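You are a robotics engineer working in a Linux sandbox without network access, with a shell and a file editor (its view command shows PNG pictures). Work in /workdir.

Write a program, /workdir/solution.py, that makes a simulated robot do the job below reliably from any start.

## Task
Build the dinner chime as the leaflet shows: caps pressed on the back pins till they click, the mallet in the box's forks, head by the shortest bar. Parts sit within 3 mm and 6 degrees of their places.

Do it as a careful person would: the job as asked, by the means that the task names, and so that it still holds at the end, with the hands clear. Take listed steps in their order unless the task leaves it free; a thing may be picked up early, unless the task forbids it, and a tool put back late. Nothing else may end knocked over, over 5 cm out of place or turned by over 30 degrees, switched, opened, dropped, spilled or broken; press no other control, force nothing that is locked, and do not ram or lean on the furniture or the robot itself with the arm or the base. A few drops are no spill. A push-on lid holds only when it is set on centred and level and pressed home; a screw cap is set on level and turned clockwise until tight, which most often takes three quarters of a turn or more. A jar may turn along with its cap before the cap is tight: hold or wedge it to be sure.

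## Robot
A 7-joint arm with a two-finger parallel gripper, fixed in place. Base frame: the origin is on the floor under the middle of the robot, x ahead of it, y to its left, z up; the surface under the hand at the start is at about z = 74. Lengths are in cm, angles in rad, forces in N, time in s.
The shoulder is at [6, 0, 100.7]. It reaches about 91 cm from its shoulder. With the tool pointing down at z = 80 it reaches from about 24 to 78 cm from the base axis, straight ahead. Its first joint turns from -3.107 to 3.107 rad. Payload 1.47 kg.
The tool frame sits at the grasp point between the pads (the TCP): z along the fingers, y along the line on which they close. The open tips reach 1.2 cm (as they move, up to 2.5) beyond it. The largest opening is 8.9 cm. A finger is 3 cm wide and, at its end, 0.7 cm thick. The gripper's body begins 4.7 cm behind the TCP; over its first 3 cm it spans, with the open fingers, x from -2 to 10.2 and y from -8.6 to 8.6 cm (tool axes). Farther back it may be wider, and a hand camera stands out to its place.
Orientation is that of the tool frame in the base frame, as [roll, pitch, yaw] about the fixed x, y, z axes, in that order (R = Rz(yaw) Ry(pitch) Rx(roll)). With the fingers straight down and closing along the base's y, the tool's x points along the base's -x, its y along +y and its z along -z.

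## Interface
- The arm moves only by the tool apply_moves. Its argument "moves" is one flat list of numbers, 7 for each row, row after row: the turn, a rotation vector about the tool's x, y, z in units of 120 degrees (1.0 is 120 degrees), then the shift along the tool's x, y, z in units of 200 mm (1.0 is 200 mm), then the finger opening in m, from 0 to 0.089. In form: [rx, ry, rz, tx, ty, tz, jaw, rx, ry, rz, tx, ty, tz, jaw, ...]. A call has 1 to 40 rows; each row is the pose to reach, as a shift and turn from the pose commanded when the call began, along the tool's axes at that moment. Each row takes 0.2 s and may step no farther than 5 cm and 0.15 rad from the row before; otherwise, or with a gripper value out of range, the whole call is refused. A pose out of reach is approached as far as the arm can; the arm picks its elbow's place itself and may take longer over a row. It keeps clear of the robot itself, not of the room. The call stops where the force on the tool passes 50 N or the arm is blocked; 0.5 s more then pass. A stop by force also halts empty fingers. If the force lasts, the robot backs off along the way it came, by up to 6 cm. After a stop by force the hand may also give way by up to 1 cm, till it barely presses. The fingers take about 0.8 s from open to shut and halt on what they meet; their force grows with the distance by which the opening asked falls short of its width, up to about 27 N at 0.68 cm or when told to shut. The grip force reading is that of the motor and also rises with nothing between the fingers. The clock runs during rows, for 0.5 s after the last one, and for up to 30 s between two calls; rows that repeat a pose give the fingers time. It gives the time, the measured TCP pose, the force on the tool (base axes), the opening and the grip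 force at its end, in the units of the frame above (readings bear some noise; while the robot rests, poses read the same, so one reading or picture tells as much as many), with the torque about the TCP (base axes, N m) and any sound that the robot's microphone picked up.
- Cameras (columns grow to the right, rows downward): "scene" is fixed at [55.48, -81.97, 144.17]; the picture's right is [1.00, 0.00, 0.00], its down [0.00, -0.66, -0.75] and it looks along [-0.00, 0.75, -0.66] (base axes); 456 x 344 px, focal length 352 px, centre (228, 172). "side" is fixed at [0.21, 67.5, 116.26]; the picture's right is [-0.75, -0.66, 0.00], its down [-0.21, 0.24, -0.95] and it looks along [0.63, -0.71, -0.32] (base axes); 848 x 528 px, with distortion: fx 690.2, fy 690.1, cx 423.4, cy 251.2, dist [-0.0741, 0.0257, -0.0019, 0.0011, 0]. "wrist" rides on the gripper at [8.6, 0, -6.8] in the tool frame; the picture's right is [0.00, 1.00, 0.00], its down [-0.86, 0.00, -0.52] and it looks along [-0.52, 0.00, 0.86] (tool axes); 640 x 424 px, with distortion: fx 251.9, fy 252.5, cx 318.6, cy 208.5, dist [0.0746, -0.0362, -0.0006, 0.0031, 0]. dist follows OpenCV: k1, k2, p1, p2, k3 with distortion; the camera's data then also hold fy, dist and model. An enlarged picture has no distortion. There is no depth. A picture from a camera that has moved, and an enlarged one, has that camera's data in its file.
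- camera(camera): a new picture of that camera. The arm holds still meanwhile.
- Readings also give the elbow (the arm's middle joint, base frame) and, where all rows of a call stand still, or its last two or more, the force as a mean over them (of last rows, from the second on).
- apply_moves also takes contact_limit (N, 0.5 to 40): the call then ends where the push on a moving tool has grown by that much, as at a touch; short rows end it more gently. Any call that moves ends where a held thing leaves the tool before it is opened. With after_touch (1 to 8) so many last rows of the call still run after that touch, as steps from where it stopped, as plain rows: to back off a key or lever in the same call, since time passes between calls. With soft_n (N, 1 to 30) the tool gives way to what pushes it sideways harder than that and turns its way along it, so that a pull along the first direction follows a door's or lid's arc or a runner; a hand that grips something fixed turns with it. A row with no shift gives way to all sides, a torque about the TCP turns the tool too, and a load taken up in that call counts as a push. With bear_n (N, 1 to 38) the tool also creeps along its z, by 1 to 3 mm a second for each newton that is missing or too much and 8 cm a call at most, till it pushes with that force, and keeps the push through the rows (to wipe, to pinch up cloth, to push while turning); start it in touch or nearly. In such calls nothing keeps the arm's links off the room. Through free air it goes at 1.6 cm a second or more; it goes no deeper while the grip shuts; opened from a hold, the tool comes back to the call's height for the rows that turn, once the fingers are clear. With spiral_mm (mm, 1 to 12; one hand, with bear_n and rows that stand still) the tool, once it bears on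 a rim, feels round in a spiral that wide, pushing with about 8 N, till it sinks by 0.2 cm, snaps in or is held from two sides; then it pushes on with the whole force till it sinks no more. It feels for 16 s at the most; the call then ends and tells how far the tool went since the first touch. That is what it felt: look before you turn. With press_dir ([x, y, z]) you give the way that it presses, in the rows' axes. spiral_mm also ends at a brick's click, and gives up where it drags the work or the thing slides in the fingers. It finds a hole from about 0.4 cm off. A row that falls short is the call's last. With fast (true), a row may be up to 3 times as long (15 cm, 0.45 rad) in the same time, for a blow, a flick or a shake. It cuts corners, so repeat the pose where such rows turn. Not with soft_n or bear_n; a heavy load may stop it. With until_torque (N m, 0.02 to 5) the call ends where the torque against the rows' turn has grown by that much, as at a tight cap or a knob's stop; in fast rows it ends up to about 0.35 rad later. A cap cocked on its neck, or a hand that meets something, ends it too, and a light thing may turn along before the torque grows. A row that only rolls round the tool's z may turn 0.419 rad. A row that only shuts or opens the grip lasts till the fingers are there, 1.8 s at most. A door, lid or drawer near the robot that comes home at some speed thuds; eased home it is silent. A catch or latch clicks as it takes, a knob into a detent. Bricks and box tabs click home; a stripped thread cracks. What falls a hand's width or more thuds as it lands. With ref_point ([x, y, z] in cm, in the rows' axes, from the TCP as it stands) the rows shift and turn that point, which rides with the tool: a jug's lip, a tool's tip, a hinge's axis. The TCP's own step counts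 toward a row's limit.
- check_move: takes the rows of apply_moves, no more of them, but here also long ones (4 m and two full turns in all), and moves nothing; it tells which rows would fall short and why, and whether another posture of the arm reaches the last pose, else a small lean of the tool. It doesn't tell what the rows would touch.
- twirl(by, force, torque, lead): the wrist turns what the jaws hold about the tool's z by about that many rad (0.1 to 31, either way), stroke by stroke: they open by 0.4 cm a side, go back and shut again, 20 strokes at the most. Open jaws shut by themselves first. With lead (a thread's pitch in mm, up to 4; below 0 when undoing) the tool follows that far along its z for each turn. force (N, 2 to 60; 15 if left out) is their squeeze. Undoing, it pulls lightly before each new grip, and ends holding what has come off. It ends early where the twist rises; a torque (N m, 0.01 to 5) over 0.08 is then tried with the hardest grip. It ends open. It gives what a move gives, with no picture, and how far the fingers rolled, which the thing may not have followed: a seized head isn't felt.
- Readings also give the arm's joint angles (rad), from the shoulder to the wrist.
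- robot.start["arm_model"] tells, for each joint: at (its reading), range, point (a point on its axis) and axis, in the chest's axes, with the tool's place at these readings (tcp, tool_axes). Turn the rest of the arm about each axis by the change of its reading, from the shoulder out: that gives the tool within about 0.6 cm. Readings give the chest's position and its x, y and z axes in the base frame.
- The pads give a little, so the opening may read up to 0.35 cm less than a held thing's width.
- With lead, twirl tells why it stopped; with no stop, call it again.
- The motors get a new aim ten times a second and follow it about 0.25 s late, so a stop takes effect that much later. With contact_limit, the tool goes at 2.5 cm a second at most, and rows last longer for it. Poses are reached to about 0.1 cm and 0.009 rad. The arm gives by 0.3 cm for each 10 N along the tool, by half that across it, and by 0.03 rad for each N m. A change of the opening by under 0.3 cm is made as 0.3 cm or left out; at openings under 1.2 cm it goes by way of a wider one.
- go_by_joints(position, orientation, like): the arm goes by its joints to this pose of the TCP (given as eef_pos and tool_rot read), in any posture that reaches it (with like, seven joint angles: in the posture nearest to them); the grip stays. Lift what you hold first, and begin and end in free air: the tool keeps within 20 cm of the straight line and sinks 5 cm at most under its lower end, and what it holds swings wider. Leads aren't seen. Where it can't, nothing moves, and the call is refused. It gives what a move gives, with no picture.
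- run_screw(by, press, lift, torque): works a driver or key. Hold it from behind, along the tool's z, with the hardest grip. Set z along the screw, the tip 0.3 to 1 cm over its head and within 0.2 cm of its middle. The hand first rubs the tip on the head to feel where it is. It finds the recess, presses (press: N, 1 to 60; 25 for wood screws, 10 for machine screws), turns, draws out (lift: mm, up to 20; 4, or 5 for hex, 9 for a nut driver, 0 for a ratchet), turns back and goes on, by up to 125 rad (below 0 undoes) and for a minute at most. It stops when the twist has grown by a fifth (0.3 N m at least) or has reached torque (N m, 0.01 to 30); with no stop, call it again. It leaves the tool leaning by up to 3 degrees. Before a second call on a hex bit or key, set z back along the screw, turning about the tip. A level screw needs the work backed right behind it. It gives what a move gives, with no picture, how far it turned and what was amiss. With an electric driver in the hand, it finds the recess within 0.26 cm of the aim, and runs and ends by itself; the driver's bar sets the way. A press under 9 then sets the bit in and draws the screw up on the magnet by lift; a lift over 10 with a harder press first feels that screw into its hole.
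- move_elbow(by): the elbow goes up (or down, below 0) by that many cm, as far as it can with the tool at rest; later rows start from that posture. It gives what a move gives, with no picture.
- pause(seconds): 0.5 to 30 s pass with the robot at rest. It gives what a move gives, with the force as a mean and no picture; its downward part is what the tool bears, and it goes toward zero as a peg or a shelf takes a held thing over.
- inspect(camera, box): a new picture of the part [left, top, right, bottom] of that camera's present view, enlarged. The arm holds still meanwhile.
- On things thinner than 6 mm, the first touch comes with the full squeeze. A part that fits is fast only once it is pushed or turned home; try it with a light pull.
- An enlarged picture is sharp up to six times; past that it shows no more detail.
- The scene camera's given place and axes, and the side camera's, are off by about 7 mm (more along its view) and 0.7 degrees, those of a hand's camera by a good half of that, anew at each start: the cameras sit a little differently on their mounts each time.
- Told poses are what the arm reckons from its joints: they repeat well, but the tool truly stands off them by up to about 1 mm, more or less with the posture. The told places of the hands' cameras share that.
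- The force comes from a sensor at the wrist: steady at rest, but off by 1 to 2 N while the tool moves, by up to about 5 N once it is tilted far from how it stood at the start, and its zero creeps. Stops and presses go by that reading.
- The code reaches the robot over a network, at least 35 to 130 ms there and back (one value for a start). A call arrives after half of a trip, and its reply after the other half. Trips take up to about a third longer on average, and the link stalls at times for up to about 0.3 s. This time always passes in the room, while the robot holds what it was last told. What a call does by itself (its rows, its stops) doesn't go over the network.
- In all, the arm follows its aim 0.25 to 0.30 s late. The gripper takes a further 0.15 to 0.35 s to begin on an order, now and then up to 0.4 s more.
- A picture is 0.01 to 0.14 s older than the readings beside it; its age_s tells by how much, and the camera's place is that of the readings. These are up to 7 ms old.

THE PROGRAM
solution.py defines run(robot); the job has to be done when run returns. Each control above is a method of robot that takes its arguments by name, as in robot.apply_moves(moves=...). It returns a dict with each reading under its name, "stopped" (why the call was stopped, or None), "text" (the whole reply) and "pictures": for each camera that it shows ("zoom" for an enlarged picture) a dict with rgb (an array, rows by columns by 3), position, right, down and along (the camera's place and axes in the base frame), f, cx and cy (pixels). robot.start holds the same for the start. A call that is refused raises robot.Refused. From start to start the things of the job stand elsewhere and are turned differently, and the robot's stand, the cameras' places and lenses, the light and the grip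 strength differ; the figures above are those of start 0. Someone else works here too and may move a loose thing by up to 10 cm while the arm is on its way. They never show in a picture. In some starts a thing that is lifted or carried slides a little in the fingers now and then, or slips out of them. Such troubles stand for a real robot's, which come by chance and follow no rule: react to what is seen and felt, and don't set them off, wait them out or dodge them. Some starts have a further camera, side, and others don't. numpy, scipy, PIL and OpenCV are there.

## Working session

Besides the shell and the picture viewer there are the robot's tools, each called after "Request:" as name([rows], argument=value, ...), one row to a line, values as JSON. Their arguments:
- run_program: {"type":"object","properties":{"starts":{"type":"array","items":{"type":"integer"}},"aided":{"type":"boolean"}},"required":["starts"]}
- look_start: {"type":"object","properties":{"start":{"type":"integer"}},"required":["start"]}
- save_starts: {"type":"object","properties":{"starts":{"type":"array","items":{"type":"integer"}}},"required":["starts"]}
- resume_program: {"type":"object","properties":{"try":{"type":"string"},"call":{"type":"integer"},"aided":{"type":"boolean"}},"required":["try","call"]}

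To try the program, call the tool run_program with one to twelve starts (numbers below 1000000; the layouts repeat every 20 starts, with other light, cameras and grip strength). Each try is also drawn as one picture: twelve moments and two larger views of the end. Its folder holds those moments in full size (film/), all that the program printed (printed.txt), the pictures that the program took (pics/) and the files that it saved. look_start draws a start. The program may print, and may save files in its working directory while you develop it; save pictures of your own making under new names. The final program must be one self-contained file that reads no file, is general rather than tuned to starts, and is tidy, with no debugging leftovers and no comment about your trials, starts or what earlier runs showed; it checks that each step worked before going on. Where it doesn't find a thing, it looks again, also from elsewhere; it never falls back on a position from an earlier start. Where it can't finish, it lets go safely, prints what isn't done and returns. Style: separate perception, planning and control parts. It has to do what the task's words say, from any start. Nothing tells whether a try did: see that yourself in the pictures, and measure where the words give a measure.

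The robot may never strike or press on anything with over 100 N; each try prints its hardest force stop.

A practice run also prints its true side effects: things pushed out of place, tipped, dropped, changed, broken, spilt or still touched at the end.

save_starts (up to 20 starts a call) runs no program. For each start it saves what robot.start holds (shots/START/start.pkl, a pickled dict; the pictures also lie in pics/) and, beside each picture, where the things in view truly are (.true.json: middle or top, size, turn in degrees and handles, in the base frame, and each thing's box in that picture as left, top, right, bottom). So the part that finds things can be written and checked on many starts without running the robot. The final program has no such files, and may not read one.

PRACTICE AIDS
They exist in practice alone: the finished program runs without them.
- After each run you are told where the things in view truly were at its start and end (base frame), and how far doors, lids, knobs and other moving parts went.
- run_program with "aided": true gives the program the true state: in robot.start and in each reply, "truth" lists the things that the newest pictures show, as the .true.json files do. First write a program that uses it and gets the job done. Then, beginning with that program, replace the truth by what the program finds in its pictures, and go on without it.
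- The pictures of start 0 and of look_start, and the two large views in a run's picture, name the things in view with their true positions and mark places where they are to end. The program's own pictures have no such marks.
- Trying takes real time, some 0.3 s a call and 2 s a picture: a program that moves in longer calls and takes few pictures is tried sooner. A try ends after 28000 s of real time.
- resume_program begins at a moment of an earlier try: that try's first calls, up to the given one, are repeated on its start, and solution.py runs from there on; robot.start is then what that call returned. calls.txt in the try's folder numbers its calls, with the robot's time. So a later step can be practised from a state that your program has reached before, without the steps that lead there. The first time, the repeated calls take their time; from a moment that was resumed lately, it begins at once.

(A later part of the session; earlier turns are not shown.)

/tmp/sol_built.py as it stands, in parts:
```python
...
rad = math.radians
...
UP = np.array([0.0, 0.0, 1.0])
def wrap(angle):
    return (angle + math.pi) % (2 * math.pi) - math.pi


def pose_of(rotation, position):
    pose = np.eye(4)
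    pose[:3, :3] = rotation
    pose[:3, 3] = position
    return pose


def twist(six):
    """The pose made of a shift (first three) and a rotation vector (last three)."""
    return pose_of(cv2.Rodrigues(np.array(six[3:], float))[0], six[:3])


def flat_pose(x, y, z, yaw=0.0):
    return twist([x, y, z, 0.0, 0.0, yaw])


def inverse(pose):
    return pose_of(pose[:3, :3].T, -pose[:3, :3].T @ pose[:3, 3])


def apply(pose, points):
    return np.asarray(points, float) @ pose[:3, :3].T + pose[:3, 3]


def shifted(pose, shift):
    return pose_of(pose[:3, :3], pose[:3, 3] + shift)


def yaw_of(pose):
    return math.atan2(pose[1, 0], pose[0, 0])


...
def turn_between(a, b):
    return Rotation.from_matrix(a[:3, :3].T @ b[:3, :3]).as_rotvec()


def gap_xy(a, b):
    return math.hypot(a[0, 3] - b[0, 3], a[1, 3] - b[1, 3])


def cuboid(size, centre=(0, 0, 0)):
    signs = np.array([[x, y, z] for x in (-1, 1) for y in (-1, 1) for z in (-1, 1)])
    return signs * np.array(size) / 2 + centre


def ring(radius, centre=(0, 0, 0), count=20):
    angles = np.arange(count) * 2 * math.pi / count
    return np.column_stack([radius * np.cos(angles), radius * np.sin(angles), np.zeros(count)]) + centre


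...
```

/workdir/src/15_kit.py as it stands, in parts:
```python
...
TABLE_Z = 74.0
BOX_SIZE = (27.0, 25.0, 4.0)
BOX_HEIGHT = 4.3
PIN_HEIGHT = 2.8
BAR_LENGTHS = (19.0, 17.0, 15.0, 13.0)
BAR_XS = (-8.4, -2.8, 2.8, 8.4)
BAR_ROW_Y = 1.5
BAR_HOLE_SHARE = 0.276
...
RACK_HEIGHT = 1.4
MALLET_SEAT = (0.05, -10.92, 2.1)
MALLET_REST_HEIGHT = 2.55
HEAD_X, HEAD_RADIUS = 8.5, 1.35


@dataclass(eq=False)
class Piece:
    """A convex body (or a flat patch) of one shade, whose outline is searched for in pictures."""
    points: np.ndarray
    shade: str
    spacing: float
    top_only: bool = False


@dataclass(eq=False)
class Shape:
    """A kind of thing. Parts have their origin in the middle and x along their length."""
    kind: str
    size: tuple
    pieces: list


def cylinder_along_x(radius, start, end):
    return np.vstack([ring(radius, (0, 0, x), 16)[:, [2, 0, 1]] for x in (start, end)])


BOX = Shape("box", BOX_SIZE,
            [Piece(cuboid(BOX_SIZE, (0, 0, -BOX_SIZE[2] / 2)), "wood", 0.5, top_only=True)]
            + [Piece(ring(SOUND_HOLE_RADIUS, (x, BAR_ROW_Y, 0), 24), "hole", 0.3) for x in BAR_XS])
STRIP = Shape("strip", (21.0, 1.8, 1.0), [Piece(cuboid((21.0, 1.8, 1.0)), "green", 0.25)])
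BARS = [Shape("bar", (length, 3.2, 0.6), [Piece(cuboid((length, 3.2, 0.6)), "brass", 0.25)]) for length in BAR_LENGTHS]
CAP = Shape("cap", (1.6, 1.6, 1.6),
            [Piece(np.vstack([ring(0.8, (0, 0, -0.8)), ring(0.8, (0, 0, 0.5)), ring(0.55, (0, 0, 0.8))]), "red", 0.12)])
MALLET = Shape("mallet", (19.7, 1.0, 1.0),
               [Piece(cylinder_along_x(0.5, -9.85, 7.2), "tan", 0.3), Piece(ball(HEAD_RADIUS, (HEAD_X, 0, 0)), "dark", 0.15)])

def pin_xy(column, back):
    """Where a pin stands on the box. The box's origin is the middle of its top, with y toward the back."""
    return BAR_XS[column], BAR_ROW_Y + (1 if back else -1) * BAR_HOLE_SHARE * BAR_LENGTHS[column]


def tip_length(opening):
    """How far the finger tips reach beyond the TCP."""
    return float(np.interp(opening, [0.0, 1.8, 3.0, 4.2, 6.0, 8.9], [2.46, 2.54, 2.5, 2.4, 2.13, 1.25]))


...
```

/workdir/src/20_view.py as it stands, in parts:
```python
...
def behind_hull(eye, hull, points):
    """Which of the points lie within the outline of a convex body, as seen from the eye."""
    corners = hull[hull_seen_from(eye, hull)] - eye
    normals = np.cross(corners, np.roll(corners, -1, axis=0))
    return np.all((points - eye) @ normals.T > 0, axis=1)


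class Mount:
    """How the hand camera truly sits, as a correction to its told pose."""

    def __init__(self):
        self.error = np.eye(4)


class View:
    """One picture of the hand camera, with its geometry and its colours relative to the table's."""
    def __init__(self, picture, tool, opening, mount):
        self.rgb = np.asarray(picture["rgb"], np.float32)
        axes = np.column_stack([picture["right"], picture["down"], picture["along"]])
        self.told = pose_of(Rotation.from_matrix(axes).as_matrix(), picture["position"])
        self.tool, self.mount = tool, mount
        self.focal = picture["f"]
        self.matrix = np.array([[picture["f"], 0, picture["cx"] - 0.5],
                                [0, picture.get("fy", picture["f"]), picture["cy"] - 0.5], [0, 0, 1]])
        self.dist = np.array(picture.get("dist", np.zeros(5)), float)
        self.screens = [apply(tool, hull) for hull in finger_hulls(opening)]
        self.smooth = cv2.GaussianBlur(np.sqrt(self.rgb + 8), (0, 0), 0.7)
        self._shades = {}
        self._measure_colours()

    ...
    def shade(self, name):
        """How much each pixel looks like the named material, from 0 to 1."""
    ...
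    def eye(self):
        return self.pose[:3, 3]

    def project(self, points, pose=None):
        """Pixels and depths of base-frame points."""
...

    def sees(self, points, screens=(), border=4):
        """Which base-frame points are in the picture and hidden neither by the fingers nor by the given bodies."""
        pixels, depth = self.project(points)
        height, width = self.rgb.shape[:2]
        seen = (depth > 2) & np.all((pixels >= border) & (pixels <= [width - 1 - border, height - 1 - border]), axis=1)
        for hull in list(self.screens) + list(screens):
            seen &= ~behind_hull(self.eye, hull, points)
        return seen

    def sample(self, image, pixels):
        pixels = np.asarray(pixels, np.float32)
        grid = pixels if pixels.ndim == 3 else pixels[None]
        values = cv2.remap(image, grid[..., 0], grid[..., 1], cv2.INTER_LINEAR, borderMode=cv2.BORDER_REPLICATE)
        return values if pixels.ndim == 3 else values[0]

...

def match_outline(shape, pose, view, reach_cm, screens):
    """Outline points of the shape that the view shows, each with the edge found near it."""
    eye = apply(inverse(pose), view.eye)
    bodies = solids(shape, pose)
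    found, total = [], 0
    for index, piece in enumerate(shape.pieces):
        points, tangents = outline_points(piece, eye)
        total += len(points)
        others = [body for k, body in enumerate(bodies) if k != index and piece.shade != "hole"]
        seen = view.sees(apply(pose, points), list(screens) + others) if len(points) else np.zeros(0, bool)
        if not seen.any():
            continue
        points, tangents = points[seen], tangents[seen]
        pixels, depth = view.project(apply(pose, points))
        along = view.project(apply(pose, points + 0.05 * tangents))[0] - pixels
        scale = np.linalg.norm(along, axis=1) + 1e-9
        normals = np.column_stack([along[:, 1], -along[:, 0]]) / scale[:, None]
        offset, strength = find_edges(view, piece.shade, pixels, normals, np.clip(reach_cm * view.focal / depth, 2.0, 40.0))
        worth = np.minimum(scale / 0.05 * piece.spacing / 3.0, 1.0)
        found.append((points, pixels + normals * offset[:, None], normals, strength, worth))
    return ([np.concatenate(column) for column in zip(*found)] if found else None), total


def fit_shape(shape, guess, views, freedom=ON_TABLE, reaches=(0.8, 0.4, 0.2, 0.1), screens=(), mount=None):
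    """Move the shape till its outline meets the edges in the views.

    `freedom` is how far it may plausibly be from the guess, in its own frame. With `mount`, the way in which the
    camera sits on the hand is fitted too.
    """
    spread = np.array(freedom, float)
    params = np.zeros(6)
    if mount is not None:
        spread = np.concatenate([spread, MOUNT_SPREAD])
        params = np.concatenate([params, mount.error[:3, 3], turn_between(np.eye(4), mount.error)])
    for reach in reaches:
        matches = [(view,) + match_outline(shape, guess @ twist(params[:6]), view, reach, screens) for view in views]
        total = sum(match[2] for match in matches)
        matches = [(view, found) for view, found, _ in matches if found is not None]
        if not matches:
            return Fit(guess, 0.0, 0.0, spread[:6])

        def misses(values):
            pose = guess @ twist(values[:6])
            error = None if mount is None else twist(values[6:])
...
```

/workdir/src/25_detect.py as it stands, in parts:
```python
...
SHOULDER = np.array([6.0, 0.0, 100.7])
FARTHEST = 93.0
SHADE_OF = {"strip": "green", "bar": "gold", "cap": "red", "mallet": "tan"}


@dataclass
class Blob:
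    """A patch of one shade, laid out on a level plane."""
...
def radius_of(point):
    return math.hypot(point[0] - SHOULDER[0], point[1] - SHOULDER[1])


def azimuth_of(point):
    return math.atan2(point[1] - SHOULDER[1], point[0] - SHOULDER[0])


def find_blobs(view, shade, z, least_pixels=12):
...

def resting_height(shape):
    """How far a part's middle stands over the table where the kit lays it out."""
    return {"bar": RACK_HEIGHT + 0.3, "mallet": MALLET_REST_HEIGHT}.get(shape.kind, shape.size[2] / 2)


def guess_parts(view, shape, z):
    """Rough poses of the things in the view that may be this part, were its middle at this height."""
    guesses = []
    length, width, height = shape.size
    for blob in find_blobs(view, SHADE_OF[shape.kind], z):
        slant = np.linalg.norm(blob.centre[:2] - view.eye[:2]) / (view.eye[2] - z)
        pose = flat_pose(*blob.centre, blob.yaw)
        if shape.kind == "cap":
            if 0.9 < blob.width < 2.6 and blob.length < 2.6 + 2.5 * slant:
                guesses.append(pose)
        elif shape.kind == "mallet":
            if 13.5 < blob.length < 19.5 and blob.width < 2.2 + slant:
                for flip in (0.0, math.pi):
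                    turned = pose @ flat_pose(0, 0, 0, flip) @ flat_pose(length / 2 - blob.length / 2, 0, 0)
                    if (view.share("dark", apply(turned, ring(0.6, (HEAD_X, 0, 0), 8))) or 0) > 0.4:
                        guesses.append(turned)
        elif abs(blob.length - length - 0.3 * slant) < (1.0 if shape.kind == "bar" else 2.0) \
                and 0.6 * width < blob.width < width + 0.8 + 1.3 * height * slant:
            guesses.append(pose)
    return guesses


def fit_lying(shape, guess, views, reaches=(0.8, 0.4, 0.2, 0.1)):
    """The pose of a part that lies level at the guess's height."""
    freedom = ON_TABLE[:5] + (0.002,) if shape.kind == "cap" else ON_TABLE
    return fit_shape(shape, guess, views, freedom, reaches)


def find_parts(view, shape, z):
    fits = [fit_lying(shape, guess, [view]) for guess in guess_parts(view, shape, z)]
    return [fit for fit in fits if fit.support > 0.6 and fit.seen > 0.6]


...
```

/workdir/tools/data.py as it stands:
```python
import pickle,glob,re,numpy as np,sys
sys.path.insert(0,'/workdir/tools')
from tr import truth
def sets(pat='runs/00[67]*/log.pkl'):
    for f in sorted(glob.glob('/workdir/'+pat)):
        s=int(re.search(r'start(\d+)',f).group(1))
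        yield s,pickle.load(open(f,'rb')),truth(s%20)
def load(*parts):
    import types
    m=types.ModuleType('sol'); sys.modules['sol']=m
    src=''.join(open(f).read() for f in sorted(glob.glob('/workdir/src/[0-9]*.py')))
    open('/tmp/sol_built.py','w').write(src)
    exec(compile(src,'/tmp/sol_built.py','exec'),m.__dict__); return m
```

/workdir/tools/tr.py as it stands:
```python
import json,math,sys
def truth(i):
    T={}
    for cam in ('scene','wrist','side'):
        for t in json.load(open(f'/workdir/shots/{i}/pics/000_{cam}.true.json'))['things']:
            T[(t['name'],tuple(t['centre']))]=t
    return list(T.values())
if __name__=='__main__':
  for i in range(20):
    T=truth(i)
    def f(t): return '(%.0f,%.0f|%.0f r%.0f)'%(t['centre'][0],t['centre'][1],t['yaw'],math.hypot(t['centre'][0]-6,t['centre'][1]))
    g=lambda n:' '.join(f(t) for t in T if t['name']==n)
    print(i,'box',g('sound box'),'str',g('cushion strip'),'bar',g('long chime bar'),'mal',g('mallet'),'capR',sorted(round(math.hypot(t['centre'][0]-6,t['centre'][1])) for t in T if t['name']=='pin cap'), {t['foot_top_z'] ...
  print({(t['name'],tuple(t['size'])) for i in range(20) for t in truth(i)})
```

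View /workdir/viz/a.png

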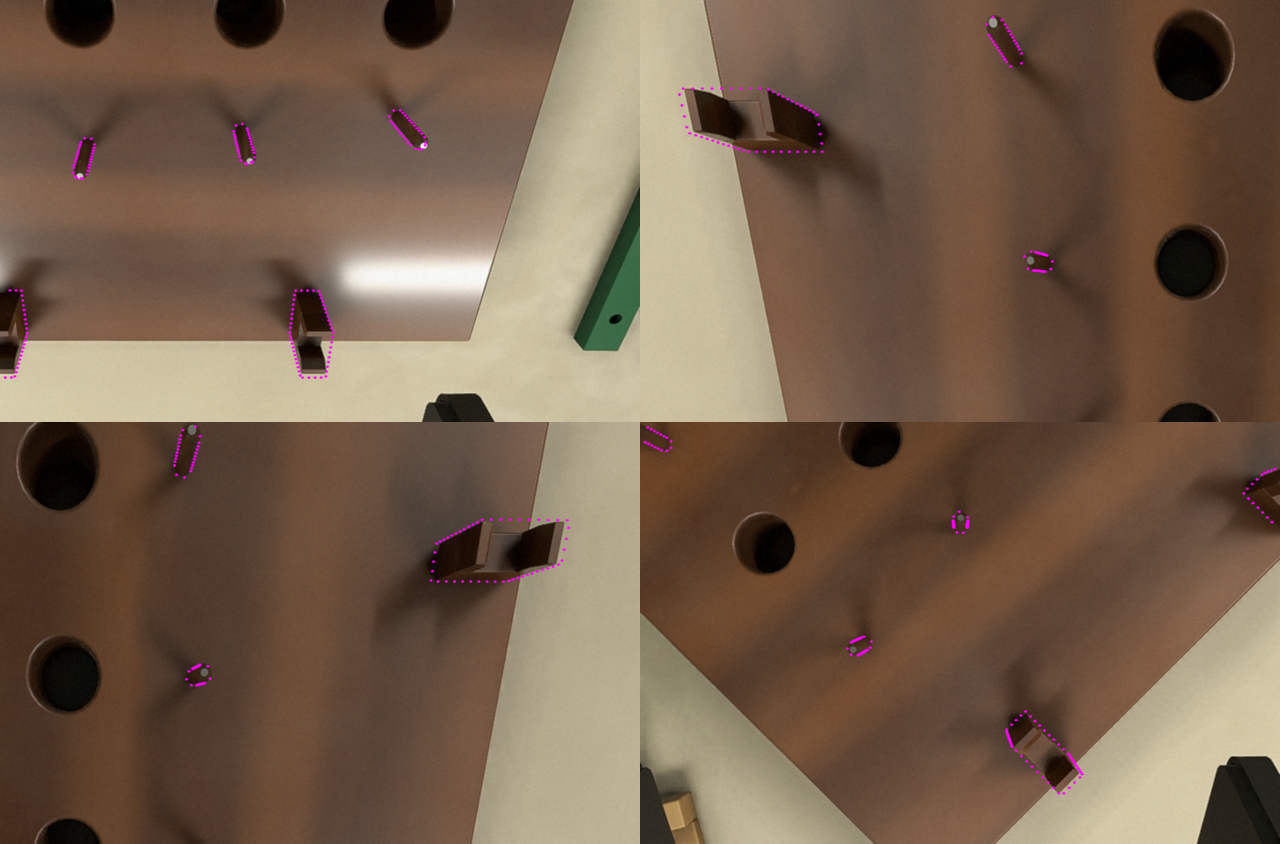

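```bash
cd /workdir; python3 - <<'E'
import re
s=open('src/25_detect.py').read()
a=s.index('def guess_parts'); b=s.index('def fit_lying')
s=s[:a]+'''def slide_along(view, blob, shapes):
    """Which of the long, holed shapes the blob is a part of, and where along its axis that shape lies.

    The holes decide, since glare, a finger or the picture's border may cut the blob short.
    """
    axis = flat_pose(*(blob.centre + UP * shapes[0].size[2] / 2), blob.yaw)
    step, width = 0.1, shapes[0].size[1]
    xs = np.arange(-240, 241) * step

    def profile(image, y):
        return view.sample(image, view.project(apply(axis, np.column_stack([xs, np.full(len(xs), y), 0 * xs])))[0])

    seen = view.sees(apply(axis, np.column_stack([xs, 0 * xs, 0 * xs])), border=2)
    darkest = np.min([profile(view.light, y) for y in np.linspace(-0.15, 0.15, 5) * width], axis=0)
    dots = np.clip(1 - darkest / np.maximum(np.minimum(np.roll(darkest, 8), np.roll(darkest, -8)), 0.02), 0, 0.5) * 2
    likeness = np.max([profile(view.shade(shapes[0].pieces[0].shade), y * width) for y in (-0.27, 0.27)], axis=0)
    best = (0.0, None)
    for shape in shapes:
        length = shape.size[0]
        play = (length - blob.length) / 2 + 1.0
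        for centre in np.arange(-play, play, step):
            holes = np.round((centre + np.array(shape.holes)) / step).astype(int) + len(xs) // 2
            holes = holes[seen[holes]]
            out = np.abs(xs - centre) - length / 2
            inside, beyond = seen & (out < -0.3), seen & (out > 0.6) & (out < 1.6)
            if len(holes) < 2 or np.sort(dots[holes])[-2] < 0.25:
                continue
            score = dots[holes].mean() + likeness[inside].mean() - (0.5 * likeness[beyond].mean() if beyond.any() else 0.2)
            if score > best[0]:
                best = (score, (shape, flat_pose(*blob.centre, blob.yaw) @ flat_pose(centre, 0, 0)))
    return best[1]


def guess_parts(view, kind, z):
    """The shapes and rough poses of the parts of this kind in the view, were their middles at this height."""
    guesses = []
    for blob in find_blobs(view, SHADE_OF[kind], z):
        slant = np.linalg.norm(blob.centre[:2] - view.eye[:2]) / (view.eye[2] - z)
        pose = flat_pose(*blob.centre, blob.yaw)
        if kind == "cap":
            if 0.9 < blob.width < 2.6 and blob.length < 2.6 + 2.5 * slant:
                guesses.append((CAP, pose))
        elif kind == "mallet":
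            if 9.0 < blob.length < 19.5 and blob.width < 2.2 + slant:
                for flip in (0.0, math.pi):
                    turned = pose @ flat_pose(0, 0, 0, flip) @ flat_pose(blob.length / 2 - SHAFT_END, 0, 0)
                    if (view.share("dark", apply(turned, ring(0.8, (HEAD_X, 0, 0), 12))) or 0) > 0.5:
                        guesses.append((MALLET, turned))
        else:
            shapes = BARS if kind == "bar" else [STRIP]
            length, width, height = shapes[0].size
            if 5.0 < blob.length < length + 2.0 and 0.6 * width < blob.width < width + 0.8 + 1.3 * height * slant:
                guesses += filter(None, [slide_along(view, blob, shapes)])
    return guesses


'''+s[b:]
s=s.replace('''def find_parts(view, shape, z):
    fits = [fit_lying(shape, guess, [view]) for guess in guess_parts(view, shape, z)]
    return [fit for fit in fits if fit.support > 0.6 and fit.seen > 0.6]
''','''def find_parts(view, kind, z):
    fits = [(shape, fit_lying(shape, guess, [view])) for shape, guess in guess_parts(view, kind, z)]
    return [(shape, fit) for shape, fit in fits if fit.support > 0.65 and fit.seen > 0.5]


def fit_in_hand(shape, grip, view):
    """The pose of the held part, which may have slid or tipped between the pads since it was last seen."""
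    guess = view.tool @ grip
    between = shape is CAP
    fit = fit_shape(shape, guess, [view], IN_HAND[shape.kind], (0.5, 0.3, 0.15, 0.08, 0.04), past_fingers=between)
    if fit.support > 0.85 and fit.spread[0] < 0.04:
        return fit
    pad = apply(inverse(grip), UP * 1.5)
    slides, tips = ((-0.5, 0.0, 0.5), (0.0,)) if between else ((-2.0, -1.0, 0.0, 1.0, 2.0), (-0.3, -0.15, 0.0, 0.15, 0.3))
    starts = [guess @ twist([*pad, 0, tip, 0]) @ twist([slide - pad[0], -pad[1], -pad[2], 0, 0, 0])
              for slide in slides for tip in tips]
    fits = [fit_shape(shape, start, [view], IN_HAND[shape.kind], (0.7, 0.3, 0.1, 0.04), past_fingers=between) for start in starts]
    return max([fit] + fits, key=lambda fit: fit.support * min(fit.seen, 0.5) - 0.2 * min(fit.spread[0], 0.2))
''')
s=s.replace('''def resting_height(shape):
    """How far a part's middle stands over the table where the kit lays it out."""
    return {"bar": RACK_HEIGHT + 0.3, "mallet": MALLET_REST_HEIGHT}.get(shape.kind, shape.size[2] / 2)


''','')
s=s.replace('''"mallet": "tan"}
''','''"mallet": "tan"}
LAID_OUT_AT = {"strip": 0.5, "bar": RACK_HEIGHT + 0.3, "cap": 0.8, "mallet": 2.55}
IN_HAND = {"strip": (1.5, 0.2, 0.3, 0.01, 0.15, 0.03), "bar": (1.5, 0.2, 0.3, 0.01, 0.15, 0.03),
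           "cap": (0.4, 0.2, 0.2, 0.005, 0.04, 0.001), "mallet": (1.5, 0.2, 0.3, 0.001, 0.15, 0.03)}
''')
open('src/25_detect.py','w').write(s)

s=open('src/15_kit.py').read()
s=s.replace("MALLET_REST_HEIGHT = 2.55\nHEAD_X, HEAD_RADIUS = 8.5, 1.35","FORK_XS = (-6.47, 6.03)\nHEAD_X, HEAD_RADIUS, SHAFT_END = 8.5, 1.35, 7.2")
s=s.replace("    pieces: list\n","    pieces: list\n    holes: tuple = ()\n")
s=s.replace('"green", 0.25)])','"green", 0.25)], (-8.44, -2.81, 2.81, 8.44))')
s=s.replace('"brass", 0.25)]) for length in BAR_LENGTHS]','"brass", 0.25)],\n              (-BAR_HOLE_SHARE * length, BAR_HOLE_SHARE * length)) for length in BAR_LENGTHS]')
s=s.replace("-9.85, 7.2)","-9.85, SHAFT_END)")
s=s.replace('''def tip_length''','''@dataclass(eq=False)
class Step:
    """One part of the leaflet's build, with its seat in the box's frame."""
    name: str
    shape: Shape
    seat: np.ndarray
    entry: float            # how far over its seat the part first meets a pin or fork


def leaflet_steps():
    steps = []
    for back, name in ((True, "back"), (False, "front")):
        (x0, y0), (x1, y1) = pin_xy(0, back), pin_xy(3, back)
        seat = flat_pose((x0 + x1) / 2, (y0 + y1) / 2, 0.5, math.atan2(y1 - y0, x1 - x0))
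        steps.append(Step(f"{name} cushion strip", STRIP, seat, PIN_HEIGHT))
    names = ("longest", "long", "short", "shortest")
    for name, bar, x in zip(names, BARS, BAR_XS):
        steps.append(Step(f"{name} bar", bar, flat_pose(x, BAR_ROW_Y, 1.3, math.pi / 2), PIN_HEIGHT - 1.0))
    for column, name in enumerate(names):
        steps.append(Step(f"cap of the {name} bar", CAP, flat_pose(*pin_xy(column, True), 2.4), PIN_HEIGHT - 1.6))
    return steps + [Step("mallet", MALLET, flat_pose(*MALLET_SEAT), 1.2)]


def tip_length''')
open('src/15_kit.py','w').write(s)

s=open('src/20_view.py').read()
s=s.replace("def sees(self, points, screens=(), border=4):","def sees(self, points, screens=(), border=4, past_fingers=False):")
s=s.replace("for hull in list(self.screens) + list(screens):","for hull in list(screens) + ([] if past_fingers else self.screens):")
s=s.replace("def match_outline(shape, pose, view, reach_cm, screens):","def match_outline(shape, pose, view, reach_cm, screens, past_fingers):")
s=s.replace("list(screens) + others) if len","list(screens) + others, 4, past_fingers) if len")
s=s.replace("screens=(), mount=None):","screens=(), mount=None,\n              past_fingers=False):")
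s=s.replace("view, reach, screens) for view in views]","view, reach, screens, past_fingers) for view in views]")
s=s.replace('''    camera sits on the hand is fitted too.
''','''    camera sits on the hand is fitted too. `past_fingers` is for a thing between the pads, which they cannot hide.
''')
open('src/20_view.py','w').write(s)
E
cat > src/30_scene.py <<'E'

# ---------------------------------------------------------------------------------------------------------------------
# Perception: what is known of the table
# ---------------------------------------------------------------------------------------------------------------------

@dataclass(eq=False)
class Part:
    shape: Shape
    pose: np.ndarray
    quality: float = 0.0
    seen_in: View = None


@dataclass
class Scene:
    """The box, the parts still lying about, the steps done and the furniture of the kit."""
    wanted: list
    table_z: float = TABLE_Z
    box: np.ndarray = None
    loose: list = field(default_factory=list)
    done: list = field(default_factory=list)
    stands: dict = field(default_factory=dict)

    @property
    def top_z(self):
        return self.table_z + BOX_HEIGHT

    def set_box(self, pose):
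        self.box = flat_pose(*pose[:2, 3], self.top_z, yaw_of(pose))

    def lying(self, shape):
        return [part for part in self.loose if part.shape is shape]

    def needed(self, shape):
        return sum(step.shape is shape and step not in self.done for step in self.wanted)

    def missing(self):
        return [shape for shape in {step.shape: None for step in self.wanted} if len(self.lying(shape)) < self.needed(shape)]

    def box_screens(self):
        """Bodies on the box that may hide its edges and sound holes."""
        bodies = [apply(self.box, cuboid((1.3, 2.6, 2.8), (x, MALLET_SEAT[1], 1.4))) for x in FORK_XS]
        for step in self.done:
            bodies += envelope(step.shape, self.box @ step.seat)
        return bodies

    def update(self, view):
        """Take over what a view shows of the loose parts: where they lie now, and which are gone."""
        for kind in {step.shape.kind for step in self.wanted if step not in self.done}:
            for shape, fit in find_parts(view, kind, self.table_z + LAID_OUT_AT[kind]):
                if self.needed(shape) and self._may_lie_at(shape, fit.pose, view):
                    self._note(Part(shape, fit.pose, fit.support * min(fit.seen, 0.8), view))
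        box = [] if self.box is None else [apply(self.box, cuboid((28.0, 26.0, 8.0), (0, 0, -0.5)))]
        for part in [part for part in self.loose if part.seen_in is not view]:
            spine = apply(part.pose, np.linspace(-0.35, 0.35, 9)[:, None] * [part.shape.size[0], 0, 0])
            if part.shape.kind != "bar" and (view.share("table", spine, box) or 0) > 0.8:
                self.loose.remove(part)
        self._note_stands()

    def _may_lie_at(self, shape, pose, view):
        """Parts on the box and the drawings on the leaflet are not loose parts."""
        if self.box is not None:
            x, y, _ = np.abs(apply(inverse(self.box), pose[:3, 3]))
            body = apply(self.box, cuboid((BOX_SIZE[0] - 3, BOX_SIZE[1] - 3, 3.0), (0, 0, 1.5)))
            if x < BOX_SIZE[0] / 2 and y < BOX_SIZE[1] / 2 or behind_hull(view.eye, body, pose[None, :3, 3])[0]:
                return False
        return shape is not CAP or (view.share("table", apply(pose, ring(2.2))) or 0) > 0.25

    def _note(self, new):
        known = sorted(self.lying(new.shape), key=lambda part: gap_xy(part.pose, new.pose))
        older = [part for part in known if part.seen_in is not new.seen_in]
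        if known and gap_xy(known[0].pose, new.pose) < 1.5:
            self.loose.remove(known[0])
        elif len(known) >= self.needed(new.shape) and older and gap_xy(older[0].pose, new.pose) < 12 and self.needed(new.shape) == 1:
            self.loose.remove(older[0])
        self.loose.append(new)

    def _note_stands(self):
        """The rack lies under the bars and the holder under the mallet, as long as those have not been taken."""
        bars = [part.pose for part in self.loose if part.shape.kind == "bar"]
        if "rack" not in self.stands and len(bars) == len(BARS):
            centre = np.mean([pose[:2, 3] for pose in bars], axis=0)
            rack = flat_pose(*centre, self.table_z, yaw_of(bars[0]) + math.pi / 2)
            self.stands["rack"] = [(rack @ flat_pose(0, y, RACK_HEIGHT / 2), (23.0, 1.2, RACK_HEIGHT)) for y in (-4.0, 4.0)] \
                + [(rack @ flat_pose(x, 0, 0.3), (1.2, 9.2, 0.6)) for x in (-10.6, 10.6)]
        for mallet in self.lying(MALLET):
            if abs(mallet.pose[2, 3] - self.table_z - LAID_OUT_AT["mallet"]) < 0.2:
                holder = flat_pose(*mallet.pose[:2, 3], self.table_z, yaw_of(mallet.pose))
                self.stands["holder"] = [(holder @ flat_pose(-0.3, 0, 0.25), (14.5, 3.6, 0.5))] \
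                    + [(holder @ flat_pose(x, 0, 1.6), (1.0, 2.3, 3.2)) for x in (-6.52, 5.98)]

    def obstacles(self, but=None):
        """Everything that the hand has to keep off, as (pose, size) of cuboids."""
        things = [(self.box @ flat_pose(0, 0, -BOX_HEIGHT / 2), BOX_SIZE[:2] + (BOX_HEIGHT,))]
        things += [(self.box @ flat_pose(x, MALLET_SEAT[1], 1.35), (1.0, 2.3, 2.7)) for x in FORK_XS]
        things += [(self.box @ flat_pose(*pin_xy(column, back), PIN_HEIGHT / 2), (0.5, 0.5, PIN_HEIGHT))
                   for column in range(4) for back in (False, True)]
        things += [thing for stand in self.stands.values() for thing in stand]
        parts = [(step.shape, self.box @ step.seat) for step in self.done if step is not but]
        for shape, pose in parts + [(part.shape, part.pose) for part in self.loose if part is not but]:
            things.append((pose, shape.size))
            if shape is MALLET:
                things.append((pose @ flat_pose(HEAD_X, 0, 0), (2 * HEAD_RADIUS,) * 3))
        return things


def envelope(shape, pose, margin=0.25):
    """Convex bodies that hold a part with some margin."""
    return [apply(pose, cuboid(np.ptp(piece.points, axis=0) + 2 * margin, (piece.points.max(axis=0) + piece.points.min(axis=0)) / 2))
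            for piece in shape.pieces if piece.shade != "hole"]

E
cat > src/40_plan.py <<'E'

# ---------------------------------------------------------------------------------------------------------------------
# Planning
# ---------------------------------------------------------------------------------------------------------------------

WRIST_BEHIND_TCP, WRIST_OFFSET, WRIST_RADIUS = 24.7, 7.6, 6.0
LONGEST_STRETCH = 64.2
WRIST_TURN_LIMIT = rad(168)
FINGER_HALF_WIDTH = 1.5
OUT_OF_THE_QUESTION = 1e3


@dataclass
class GraspStyle:
    """How a kind of part is taken, across its width."""
    tips_at: float          # height of the fingers' lowest edge, from the part's middle
    offsets: tuple          # along its length
    best_offset: float
    offset_scale: float
    leans: tuple            # degrees about the closing line; above 0 the camera rises
    best_lean: float
    lean_scale: float
    rolls: tuple = (0,)     # degrees about the part's length


GRASP_STYLES = {
    "strip": GraspStyle(-0.35, tuple(np.linspace(-8, 8, 9)), 0.0, 5.0, (-15, -8, 0, 8, 15, 22, 30, 38, 45), 0.0, 24.0, (0, -4, 4, -8, 8)),
    "bar": GraspStyle(-0.55, (-1.2, -0.6, 0.0, 0.6, 1.2), 0.0, 1.0, (-15, -8, 0, 8, 15, 22, 30), 0.0, 18.0),
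    "cap": GraspStyle(-0.45, (0.0,), 0.0, 1.0, (0, 8, 15, 22, 30, 36, 42, 48, 54), 12.0, 30.0),
    "mallet": GraspStyle(-1.2, (-3.6, -2.0, 0.0, 1.5, 3.0), 1.5, 5.0, (-15, -8, 0, 8, 15, 22, 30, 38, 45), 0.0, 28.0),
}


@dataclass
class Grasp:
    tool: np.ndarray        # where the TCP goes
    opening: float          # on the way there
    grip: np.ndarray        # the part's pose in the tool frame once it is held
    cost: float


def hand_pose(position, heading, lean=0.0, roll=0.0):
    """Fingers down with the camera toward the heading; then leaning that way, then rolled sideways."""
    return pose_of(Rotation.from_euler("xyz", [math.pi + roll, -lean, heading]).as_matrix(), position)


def hand_angles(pose):
    roll, pitch, heading = Rotation.from_matrix(pose[:3, :3]).as_euler("xyz")
    return heading, -pitch, wrap(roll - math.pi)


def polar(azimuth, radius, z):
    return np.array([SHOULDER[0] + radius * math.cos(azimuth), SHOULDER[1] + radius * math.sin(azimuth), z])


def wrist_turn(pose):
    """The heading as counted from straight away from the robot; the last joint cannot take it through half a turn."""
    return wrap(yaw_of(pose) - azimuth_of(pose[:3, 3]))


def wrist_centre(pose):
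    along = pose[:3, 2]
    joint = pose[:3, 3] - WRIST_BEHIND_TCP * along
    inward = SHOULDER - joint - ((SHOULDER - joint) @ along) * along
    return joint + WRIST_OFFSET * inward / max(np.linalg.norm(inward), 1e-6)


def stretch(pose):
    return float(np.linalg.norm(wrist_centre(pose) - SHOULDER))


def within_reach(pose, limit=LONGEST_STRETCH):
    """The pose, drawn toward the robot as far as it has to be."""
    inward = SHOULDER - polar(azimuth_of(pose[:3, 3]), 0.25, SHOULDER[2])
    while stretch(pose) > limit and radius_of(pose[:3, 3]) > 30:
        pose = shifted(pose, inward)
    return pose


def posture_cost(pose, rise):
    """How awkward the pose, and the way down to it from that much higher, is for the arm."""
    length, turn = max(stretch(pose), stretch(shifted(pose, UP * rise)) - 0.3), abs(wrist_turn(pose))
    if length > LONGEST_STRETCH or turn > WRIST_TURN_LIMIT:
        return OUT_OF_THE_QUESTION
    return 0.12 * max(length - 60.0, 0) ** 2 + (max(turn - rad(100), 0) / rad(50)) ** 2


def hand_points(opening, tip):
    """Points on the fingers, and on the rest of the hand, in the tool frame."""
    fingers = [[x, side * (opening / 2 + share * thick), tip - height]
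               for height, thick in ((0, 0.7), (0.5, 0.7), (1.0, 0.8), (1.6, 0.9), (2.3, 1.1), (3.0, 1.25), (3.7, 1.4), (4.5, 2.2), (5.5, 3.0), (6.5, 4.1))
               for x in np.linspace(-FINGER_HALF_WIDTH, FINGER_HALF_WIDTH, 7) for side in (-1, 1) for share in (0.0, 1.0)]
    camera = [[x, y, -4.7] for x in (6.0, 8.2, 10.4) for y in (-2.5, 0.0, 2.5)]
    body = np.vstack([ring(1.0, count=16) * [4.0, 5.5, 0] + UP * z for z in (-7.7, -11.0, -15.0, -19.0, -23.0)])
    return np.array(fingers), np.vstack([camera, body])


def distance_to(things, points):
    nearest = np.full(len(points), 99.0)
    for pose, size in things:
        out = np.abs((points - pose[:3, 3]) @ pose[:3, :3]) - np.array(size) / 2
        nearest = np.minimum(nearest, np.linalg.norm(np.maximum(out, 0), axis=1) + np.minimum(out.max(axis=1), 0))
    return nearest


def crowding_cost(tool, opening, things, table_z):
    """How near the hand comes to anything. The finger tips may come close over what lies right under them."""
    fingers, rest = (apply(tool, points) for points in hand_points(opening, tip_length(opening)))
    lowest = fingers[:, 2].min()
    beside = [(pose, size) for pose, size in things if apply(pose, cuboid(size))[:, 2].max() > lowest - 0.08]
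    gaps = [distance_to(beside, fingers).min() + 0.1 if beside else 9.0,
            min(distance_to(things, rest).min(), rest[:, 2].min() - table_z) - 0.6,
            distance_to(things, wrist_centre(tool)[None])[0] - WRIST_RADIUS - 0.6]
    if min(gaps) < -0.15 or lowest < table_z:
        return OUT_OF_THE_QUESTION
    return 12.0 * max(0.6 - min(gaps), 0) ** 2


def hand_on_part(width, tips_at, offset, lean, roll=0.0, opening=0.0):
    """The tool's pose in a part's frame. A leaning finger takes the part near its lower corner."""
    tool = hand_pose(np.zeros(3), 0.0, lean)
    corner = np.array([-math.copysign(FINGER_HALF_WIDTH, lean), 0.0, tip_length(width)])
    anchor = corner * [np.interp(abs(lean), np.radians([0, 10, 45]), [0.0, 0.4, 0.95]), 1, 1]
    lift = abs(math.sin(roll)) * (opening / 2 + 0.7)
    return shifted(tool, [offset - apply(tool, anchor)[0], 0.0, tips_at + lift - apply(tool, corner)[2]])


def likenesses(shape):
    """The turns about its upright axis that leave a part as it was."""
    count = {"cap": 24, "mallet": 1}.get(shape.kind, 2)
    return [flat_pose(0, 0, 0, 2 * math.pi * k / count) for k in range(count)]


def release_opening(shape):
    return shape.size[1] + 1.0


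def plan_seating(scene, step, grip, turn_now=None):
    """The best of the part's like seats for this grip, in the box's frame, and its cost."""
    things = scene.obstacles(but=step)
    options = []
    for likeness in likenesses(step.shape):
        tool = scene.box @ step.seat @ likeness @ inverse(grip)
        travel = 0.0 if turn_now is None else 0.1 * abs(wrist_turn(tool) - turn_now)
        options.append((posture_cost(tool, 6.0) + travel, tool, step.seat @ likeness))
    best = (None, OUT_OF_THE_QUESTION)
    for cost, tool, seat in sorted(options, key=lambda option: option[0]):
        if cost >= best[1]:
            break
        cost += crowding_cost(tool, release_opening(step.shape), things, scene.table_z)
        if cost < best[1]:
            best = (seat, cost)
    return best


def plan_grasp(scene, part, step, near=None):
    """The best way to take a part such that it can also be seated; `near` is a hand pose to stay close to."""
    style, width = GRASP_STYLES[part.shape.kind], part.shape.size[1]
    turns = likenesses(part.shape) if part.shape is CAP else [np.eye(4), flat_pose(0, 0, 0, math.pi)]
    options = []
    for index, turn in enumerate(turns):
        sign = 1.0 if part.shape is CAP else turn[0, 0]
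        for offset in style.offsets:
            for lean in style.leans:
                for roll in style.rolls:
                    for play, tightness in ((1.3, 0.0), (0.7, 0.6)):
                        held = hand_on_part(width, style.tips_at, sign * offset, rad(lean), rad(roll), width + play)
                        tool = part.pose @ turn @ twist([0, 0, 0, rad(roll), 0, 0]) @ held
                        cost = posture_cost(tool, 5.0) + tightness + (roll / 5.0) ** 2 \
                            + ((offset - style.best_offset) / style.offset_scale) ** 2 + ((lean - style.best_lean) / style.lean_scale) ** 2
                        if near is not None:
                            cost += 0.1 * abs(wrist_turn(tool) - wrist_turn(near))
                        grip = inverse(turn @ held) if part.shape is MALLET else inverse(held)
                        options.append((Grasp(tool, width + play, grip, cost), (index if part.shape is MALLET else 0, sign * offset, lean)))
    things = scene.obstacles(but=part)
    seating, best = {}, None
    for grasp, key in sorted(options, key=lambda option: option[0].cost):
        if grasp.cost >= (best.cost if best else OUT_OF_THE_QUESTION):
            break
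        grasp.cost += crowding_cost(grasp.tool, grasp.opening, things, scene.table_z)
        if step is not None and grasp.cost < OUT_OF_THE_QUESTION:
            if key not in seating:
                seating[key] = plan_seating(scene, step, grasp.grip)[1]
            grasp.cost += seating[key]
        if grasp.cost < (best.cost if best else OUT_OF_THE_QUESTION):
            best = grasp
    return best


def plan_path(start, turn_now, goal, step_cm, step_rad):
    """Poses from start to goal that swing round the shoulder and keep the last joint off its limit."""
    def numbers(pose, turn):
        _, lean, roll = hand_angles(pose)
        return np.array([azimuth_of(pose[:3, 3]), radius_of(pose[:3, 3]), pose[2, 3], turn, lean, roll])

    first, last = numbers(start, turn_now), numbers(goal, wrist_turn(goal))
    limit = max(LONGEST_STRETCH - 1.0, stretch(start), stretch(goal)) + 0.01
    change = np.abs(last - first)
    extent = max((change[0] * max(first[1], last[1]) + change[1] + change[2]) / step_cm, (change[0] + change[3:].sum()) / step_rad)
    path = [start]
    for share in np.linspace(0, 1, 6 * math.ceil(extent) + 2)[1:]:
        azimuth, radius, z, turn, lean, roll = first + (last - first) * share
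        path.append(within_reach(hand_pose(polar(azimuth, radius, z), azimuth + turn, lean, roll), limit))
    rows = [start]
    for before, pose in zip(path, path[1:]):
        if np.linalg.norm(pose[:3, 3] - rows[-1][:3, 3]) > step_cm or np.linalg.norm(turn_between(rows[-1], pose)) > step_rad:
            rows.append(before)
    return rows[1:] + [goal]


def camera_pose(target, distance, heading, lean):
    """The hand's pose from which its camera sees the target a little above the middle of the picture."""
    tool = hand_pose(np.zeros(3), heading, lean)
    sight = tool[:3, :3] @ np.array([-0.33, 0.0, 0.94])
    return within_reach(shifted(tool, target - distance * sight - apply(tool, (8.6, 0.0, -6.8))), LONGEST_STRETCH - 1.5)

E
cat > src/50_arm.py <<'E'

# ---------------------------------------------------------------------------------------------------------------------
# Control
# ---------------------------------------------------------------------------------------------------------------------

class Setback(Exception):
    """A try at a step went wrong in a way that a fresh look and another try may mend."""


class Dropped(Setback):
    """The held part has left the fingers."""


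class Unfinished(Exception):
    """The job cannot be finished."""


class Arm:
    """Moves in the base frame, on top of the robot's rows."""

    def __init__(self, robot):
        self.robot = robot
        self.jaw = robot.start["opening"]
        self.holding = None
        self.clicks = 0
        self._note(robot.start)

    def _note(self, reply):
        self.reply = reply
        self.pose = pose_of(Rotation.from_euler("xyz", reply["tool_rot"]).as_matrix(), reply["eef_pos"])
        self.opening = reply["opening"]

    @property
    def z(self):
        return self.pose[2, 3]

    @property
    def turn(self):
        """The wrist's turn, unwrapped to the side that the last joint is really on."""
        turn = wrist_turn(self.pose)
        return turn + 2 * math.pi * round((-self.reply["joint angles"][6] - turn) / (2 * math.pi))

    def _send(self, poses, **options):
        """Run one row for each pose. Returns why the call was stopped, if it was."""
        moves = []
        for pose in poses:
            step = inverse(self.pose) @ pose
            moves += [*turn_between(np.eye(4), step) / rad(120), *step[:3, 3] / 20.0, min(self.jaw, 8.9) / 100]
        self._note(self.robot.apply_moves(moves=[float(value) for value in moves], **options))
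        self.clicks += "click" in self.reply["text"].lower()
        if self.holding is not None and self.opening < self.holding.size[1] - 0.6:
            self.holding = None
            raise Dropped("it slipped out of the fingers")
        return self.reply["stopped"]

    def travel(self, goal, opening=None):
        """Through free air to the goal, where the arm comes to rest."""
        if opening is not None:
            self.jaw = opening
        step_cm, step_rad = (4.5, 0.135) if self.holding is None else (3.0, 0.11)
        for _ in range(12):
            rows = plan_path(self.pose, self.turn, goal, step_cm, step_rad)
            last = len(rows) <= 20
            stopped = self._send(rows + [goal] * 2 if last else rows[:18])
            if stopped and "force" in stopped:
                raise Setback("the hand met something on its way")
            if last and np.linalg.norm(self.pose[:3, 3] - goal[:3, 3]) < 0.5 and np.linalg.norm(turn_between(self.pose, goal)) < 0.03:
                return
            if last and not stopped:
                break
        raise Setback("the arm did not reach a pose")

    def slide(self, goal, speed, limit=None, rest=0):
        """Straight to the goal at a speed in cm/s. With a force limit, tells whether a touch ended the move."""
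        step = inverse(self.pose) @ goal
        six = np.concatenate([step[:3, 3], turn_between(np.eye(4), step)])
        count = max(math.ceil(np.linalg.norm(six[:3]) / (0.2 * speed)), math.ceil(np.linalg.norm(six[3:]) / 0.08), 1)
        count = min(count, 40 - rest)
        rows = [self.pose @ twist(six * k / count) for k in range(1, count + 1)] + [goal] * rest
        stopped = self._send(rows, **({} if limit is None else {"contact_limit": limit}))
        return bool(stopped) and "force" in stopped

    def lower(self, depth, speed, limit):
        return self.slide(shifted(self.pose, -UP * depth), speed, limit)

    def rise_to(self, z, speed=12.0, rest=0):
        if z > self.z + 0.1:
            self.slide(within_reach(shifted(self.pose, UP * (z - self.z)), max(LONGEST_STRETCH + 0.3, stretch(self.pose))), speed, rest=rest)

    def set_jaw(self, opening):
        self.jaw, self.holding = opening, None
        self._send([self.pose])

    def close_on(self, shape):
        """Shut the fingers; tells whether something as wide as this part is between them."""
        self.set_jaw(0.0)
        if -0.5 < self.opening - shape.size[1] < 0.4:
            self.holding = shape
        return self.holding is not None


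class Eye:
    """The hand camera. Its told pose is finer than the tool's reading, so each picture also sharpens the arm's pose."""

    def __init__(self, robot, arm):
        self.robot, self.arm = robot, arm
        self.mount = Mount()
        self._on_tool = []

    def look(self):
        return self._view(self.robot.camera(camera="wrist")["pictures"]["wrist"])

    def zoom(self, view, point, times):
        """An enlarged picture round a point; `view` is a plain one from the same place."""
        height, width = view.rgb.shape[:2]
        half = np.array([width, height]) / (2 * times)
        centre = np.clip(view.project(point[None])[0][0], half, np.array([width, height]) - half)
        box = [int(round(value)) for value in (*(centre - half), *(centre + half))]
        return self._view(self.robot.inspect(camera="wrist", box=box)["pictures"]["zoom"])

    def _view(self, picture):
        told = told_pose(picture)
        if len(self._on_tool) < 8:
            self._on_tool.append(inverse(self.arm.pose) @ told)
        on_tool = np.array(self._on_tool)
        mean = pose_of(Rotation.from_matrix(on_tool[:, :3, :3]).mean().as_matrix(), on_tool[:, :3, 3].mean(axis=0))
        self.arm.pose = told @ inverse(mean)
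        return View(picture, self.arm.pose, self.arm.opening, self.mount)

E
python3 - <<'E'
s=open('/workdir/src/20_view.py').read()
s=s.replace('''        axes = np.column_stack([picture["right"], picture["down"], picture["along"]])
        self.told = pose_of(Rotation.from_matrix(axes).as_matrix(), picture["position"])
''','''        self.told = told_pose(picture)
''').replace('''class Mount:''','''def told_pose(picture):
    axes = np.column_stack([picture["right"], picture["down"], picture["along"]])
    return pose_of(Rotation.from_matrix(axes).as_matrix(), picture["position"])


class Mount:''')
open('/workdir/src/20_view.py','w').write(s)
E
cat > /tmp/det.py <<'E'
import sys; sys.path.insert(0,'/workdir/tools')
from data import *; from draw import *
import time
S=load(); np.set_printoptions(precision=2,suppress=True,linewidth=170)
names={'cushion strip':S.STRIP,'pin cap':S.CAP,'mallet':S.MALLET,'longest chime bar':S.BARS[0],'long chime bar':S.BARS[1],'short chime bar':S.BARS[2],'shortest chime bar':S.BARS[3]}
for s,L,T in sets():
    m=S.Mount(); V=[S.View(p,S.pose_of(p['R'],p['tcp']),p['opening'],m) for p in L]
    t=[t for t in T if t['name']=='sound box'][0]; g=S.flat_pose(*t['centre'][:2],78.3,np.radians(t['yaw']))
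    W=[v for v,p in zip(V,L) if p['tag']=='box' or p['tag']=='survey' and np.linalg.norm(v.eye[:2]-g[:2,3])<25]
    f=S.fit_shape(S.BOX,g,W,freedom=(2,2,.05,.002,.002,.2),reaches=(1.5,1,.8,.5,.3,.15,.1),mount=m)
    sc=S.Scene(S.leaflet_steps()); sc.set_box(f.pose); out=[]; t0=time.time()
    for i,v in enumerate(V):
        sc.update(v)
        for p in sc.loose:
            if p.seen_in is v:
                d=min(np.linalg.norm(p.pose[:2,3]-t['centre'][:2]) for t in T if names.get(t['name']) is p.shape)
                if d>0.5: out.append('v%d %s off %.1f q%.2f'%(i,p.shape.kind,d,p.quality))
        if i==2: out.append('n=%d'%len(sc.loose))
        if i>=6: out.append(str(sum(p.seen_in is v and p.shape is names[L[i]['tag']] for p in sc.loose)))
    print(s,len(sc.loose),out,'%.1fs'%(time.time()-t0))
E
python3 /tmp/det.py
cat > /tmp/pl.py <<'E'
import sys; sys.path.insert(0,'/workdir/tools')
from data import *
import time
S=load()
names={'cushion strip':S.STRIP,'pin cap':S.CAP,'mallet':S.MALLET,'longest chime bar':S.BARS[0],'long chime bar':S.BARS[1],'short chime bar':S.BARS[2],'shortest chime bar':S.BARS[3]}
for s in range(20):
    T=truth(s); sc=S.Scene(S.leaflet_steps()); t0=time.time()
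    t=[t for t in T if t['name']=='sound box'][0]; sc.set_box(S.flat_pose(*t['centre'][:2],78.3,np.radians(t['yaw'])))
    for t in T:
        sh=names.get(t['name'])
        if sh: sc.loose.append(S.Part(sh,S.flat_pose(*t['centre'][:2],74+S.LAID_OUT_AT[sh.kind],np.radians(t['yaw']+(90 if sh.kind=='bar' else 0)))))
    sc._note_stands(); o=[]
    for st in sc.wanted:
        G=[(S.plan_grasp(sc,p,st),p) for p in sc.lying(st.shape)]; G=[g for g in G if g[0]]
        if not G: o.append(st.shape.kind+':NONE'); continue
        g,p=min(G,key=lambda g:g[0].cost); h,l,r=np.degrees(S.hand_angles(g.tool))
        if g.cost>1.5: o.append('%s c%.1f l%.0f r%.0f t%.0f x%.1f w%.1f s%.1f'%(st.shape.kind,g.cost,l,r,np.degrees(S.wrist_turn(g.tool)),g.grip[0,3],g.opening,S.stretch(g.tool)))
        sc.loose.remove(p); sc.done.append(st)
    print(s,'%.0fs'%(time.time()-t0),' | '.join(o))
E
python3 /tmp/pl.py
```

```text
22 11 ['n=11', 'v5 mallet off 0.6 q0.58', '1', '1', '2', '1'] 1.1s
28 11 ['n=11', '1', '1', '3', '1'] 1.1s
31 11 ['n=11', 'v6 bar off 5.8 q0.68', '1', '2', '1', '1'] 1.2s
37 11 ['n=10', '1', '2', '1', '1'] 1.1s
21 11 ['n=11', '1', '1', '2', '1'] 1.0s
23 11 ['n=11', 'v5 mallet off 2.0 q0.53', '1', '2', '4', '1'] 1.2s
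24 11 ['n=11', '1', '1', '3', '1'] 1.0s
26 11 ['n=11', '1', '2', '3', '1'] 1.1s
32 11 ['n=11', '1', '1', '1', '1'] 1.1s
33 11 ['n=11', '1', '2', '2', '1'] 1.1s
34 11 ['n=10', '1', '1', '3', '1'] 1.1s
35 11 ['v1 strip off 0.7 q0.78', 'v1 mallet off 0.7 q0.75', 'v1 bar off 0.6 q0.68', 'v1 bar off 0.6 q0.69', 'v1 bar off 0.7 q0.79', 'v2 cap off 1.1 q0.80', 'v2 cap off 1.1 q0.80', 'v2 cap off 1.1 q0.80', 'n=11', 'v3 bar off 0.5 q0.80', 'v4 cap off 0.5 q0.80', 'v5 strip off 0.8 q0.80', 'v5 cap off 0.5 q0.79', 'v6 strip off 1.4 q0.64', '1', '2', '3', '1'] 1.2s
0 1s 
1 1s 
2 1s strip:NONE | bar c1.6 l22 r0 t-41 x-0.8 w4.5 s61.0
3 1s 
4 2s strip c2.9 l22 r0 t16 x-0.8 w3.1 s54.5 | cap c2.0 l48 r0 t-0 x-1.1 w2.9 s62.1 | mallet c1.8 l30 r0 t-8 x1.2 w2.3 s61.1
5 1s 
6 1s 
7 1s 
8 1s 
9 1s 
10 1s 
11 1s 
12 1s strip c4.9 l38 r0 t41 x3.6 w3.1 s62.8
13 1s cap c2.3 l48 r0 t5 x-1.1 w2.9 s62.8
14 7s strip:NONE
15 1s mallet:NONE
16 1s 
17 1s mallet c2.3 l-0 r0 t5 x0.0 w2.3 s61.5
18 1s 
19 1s 
```

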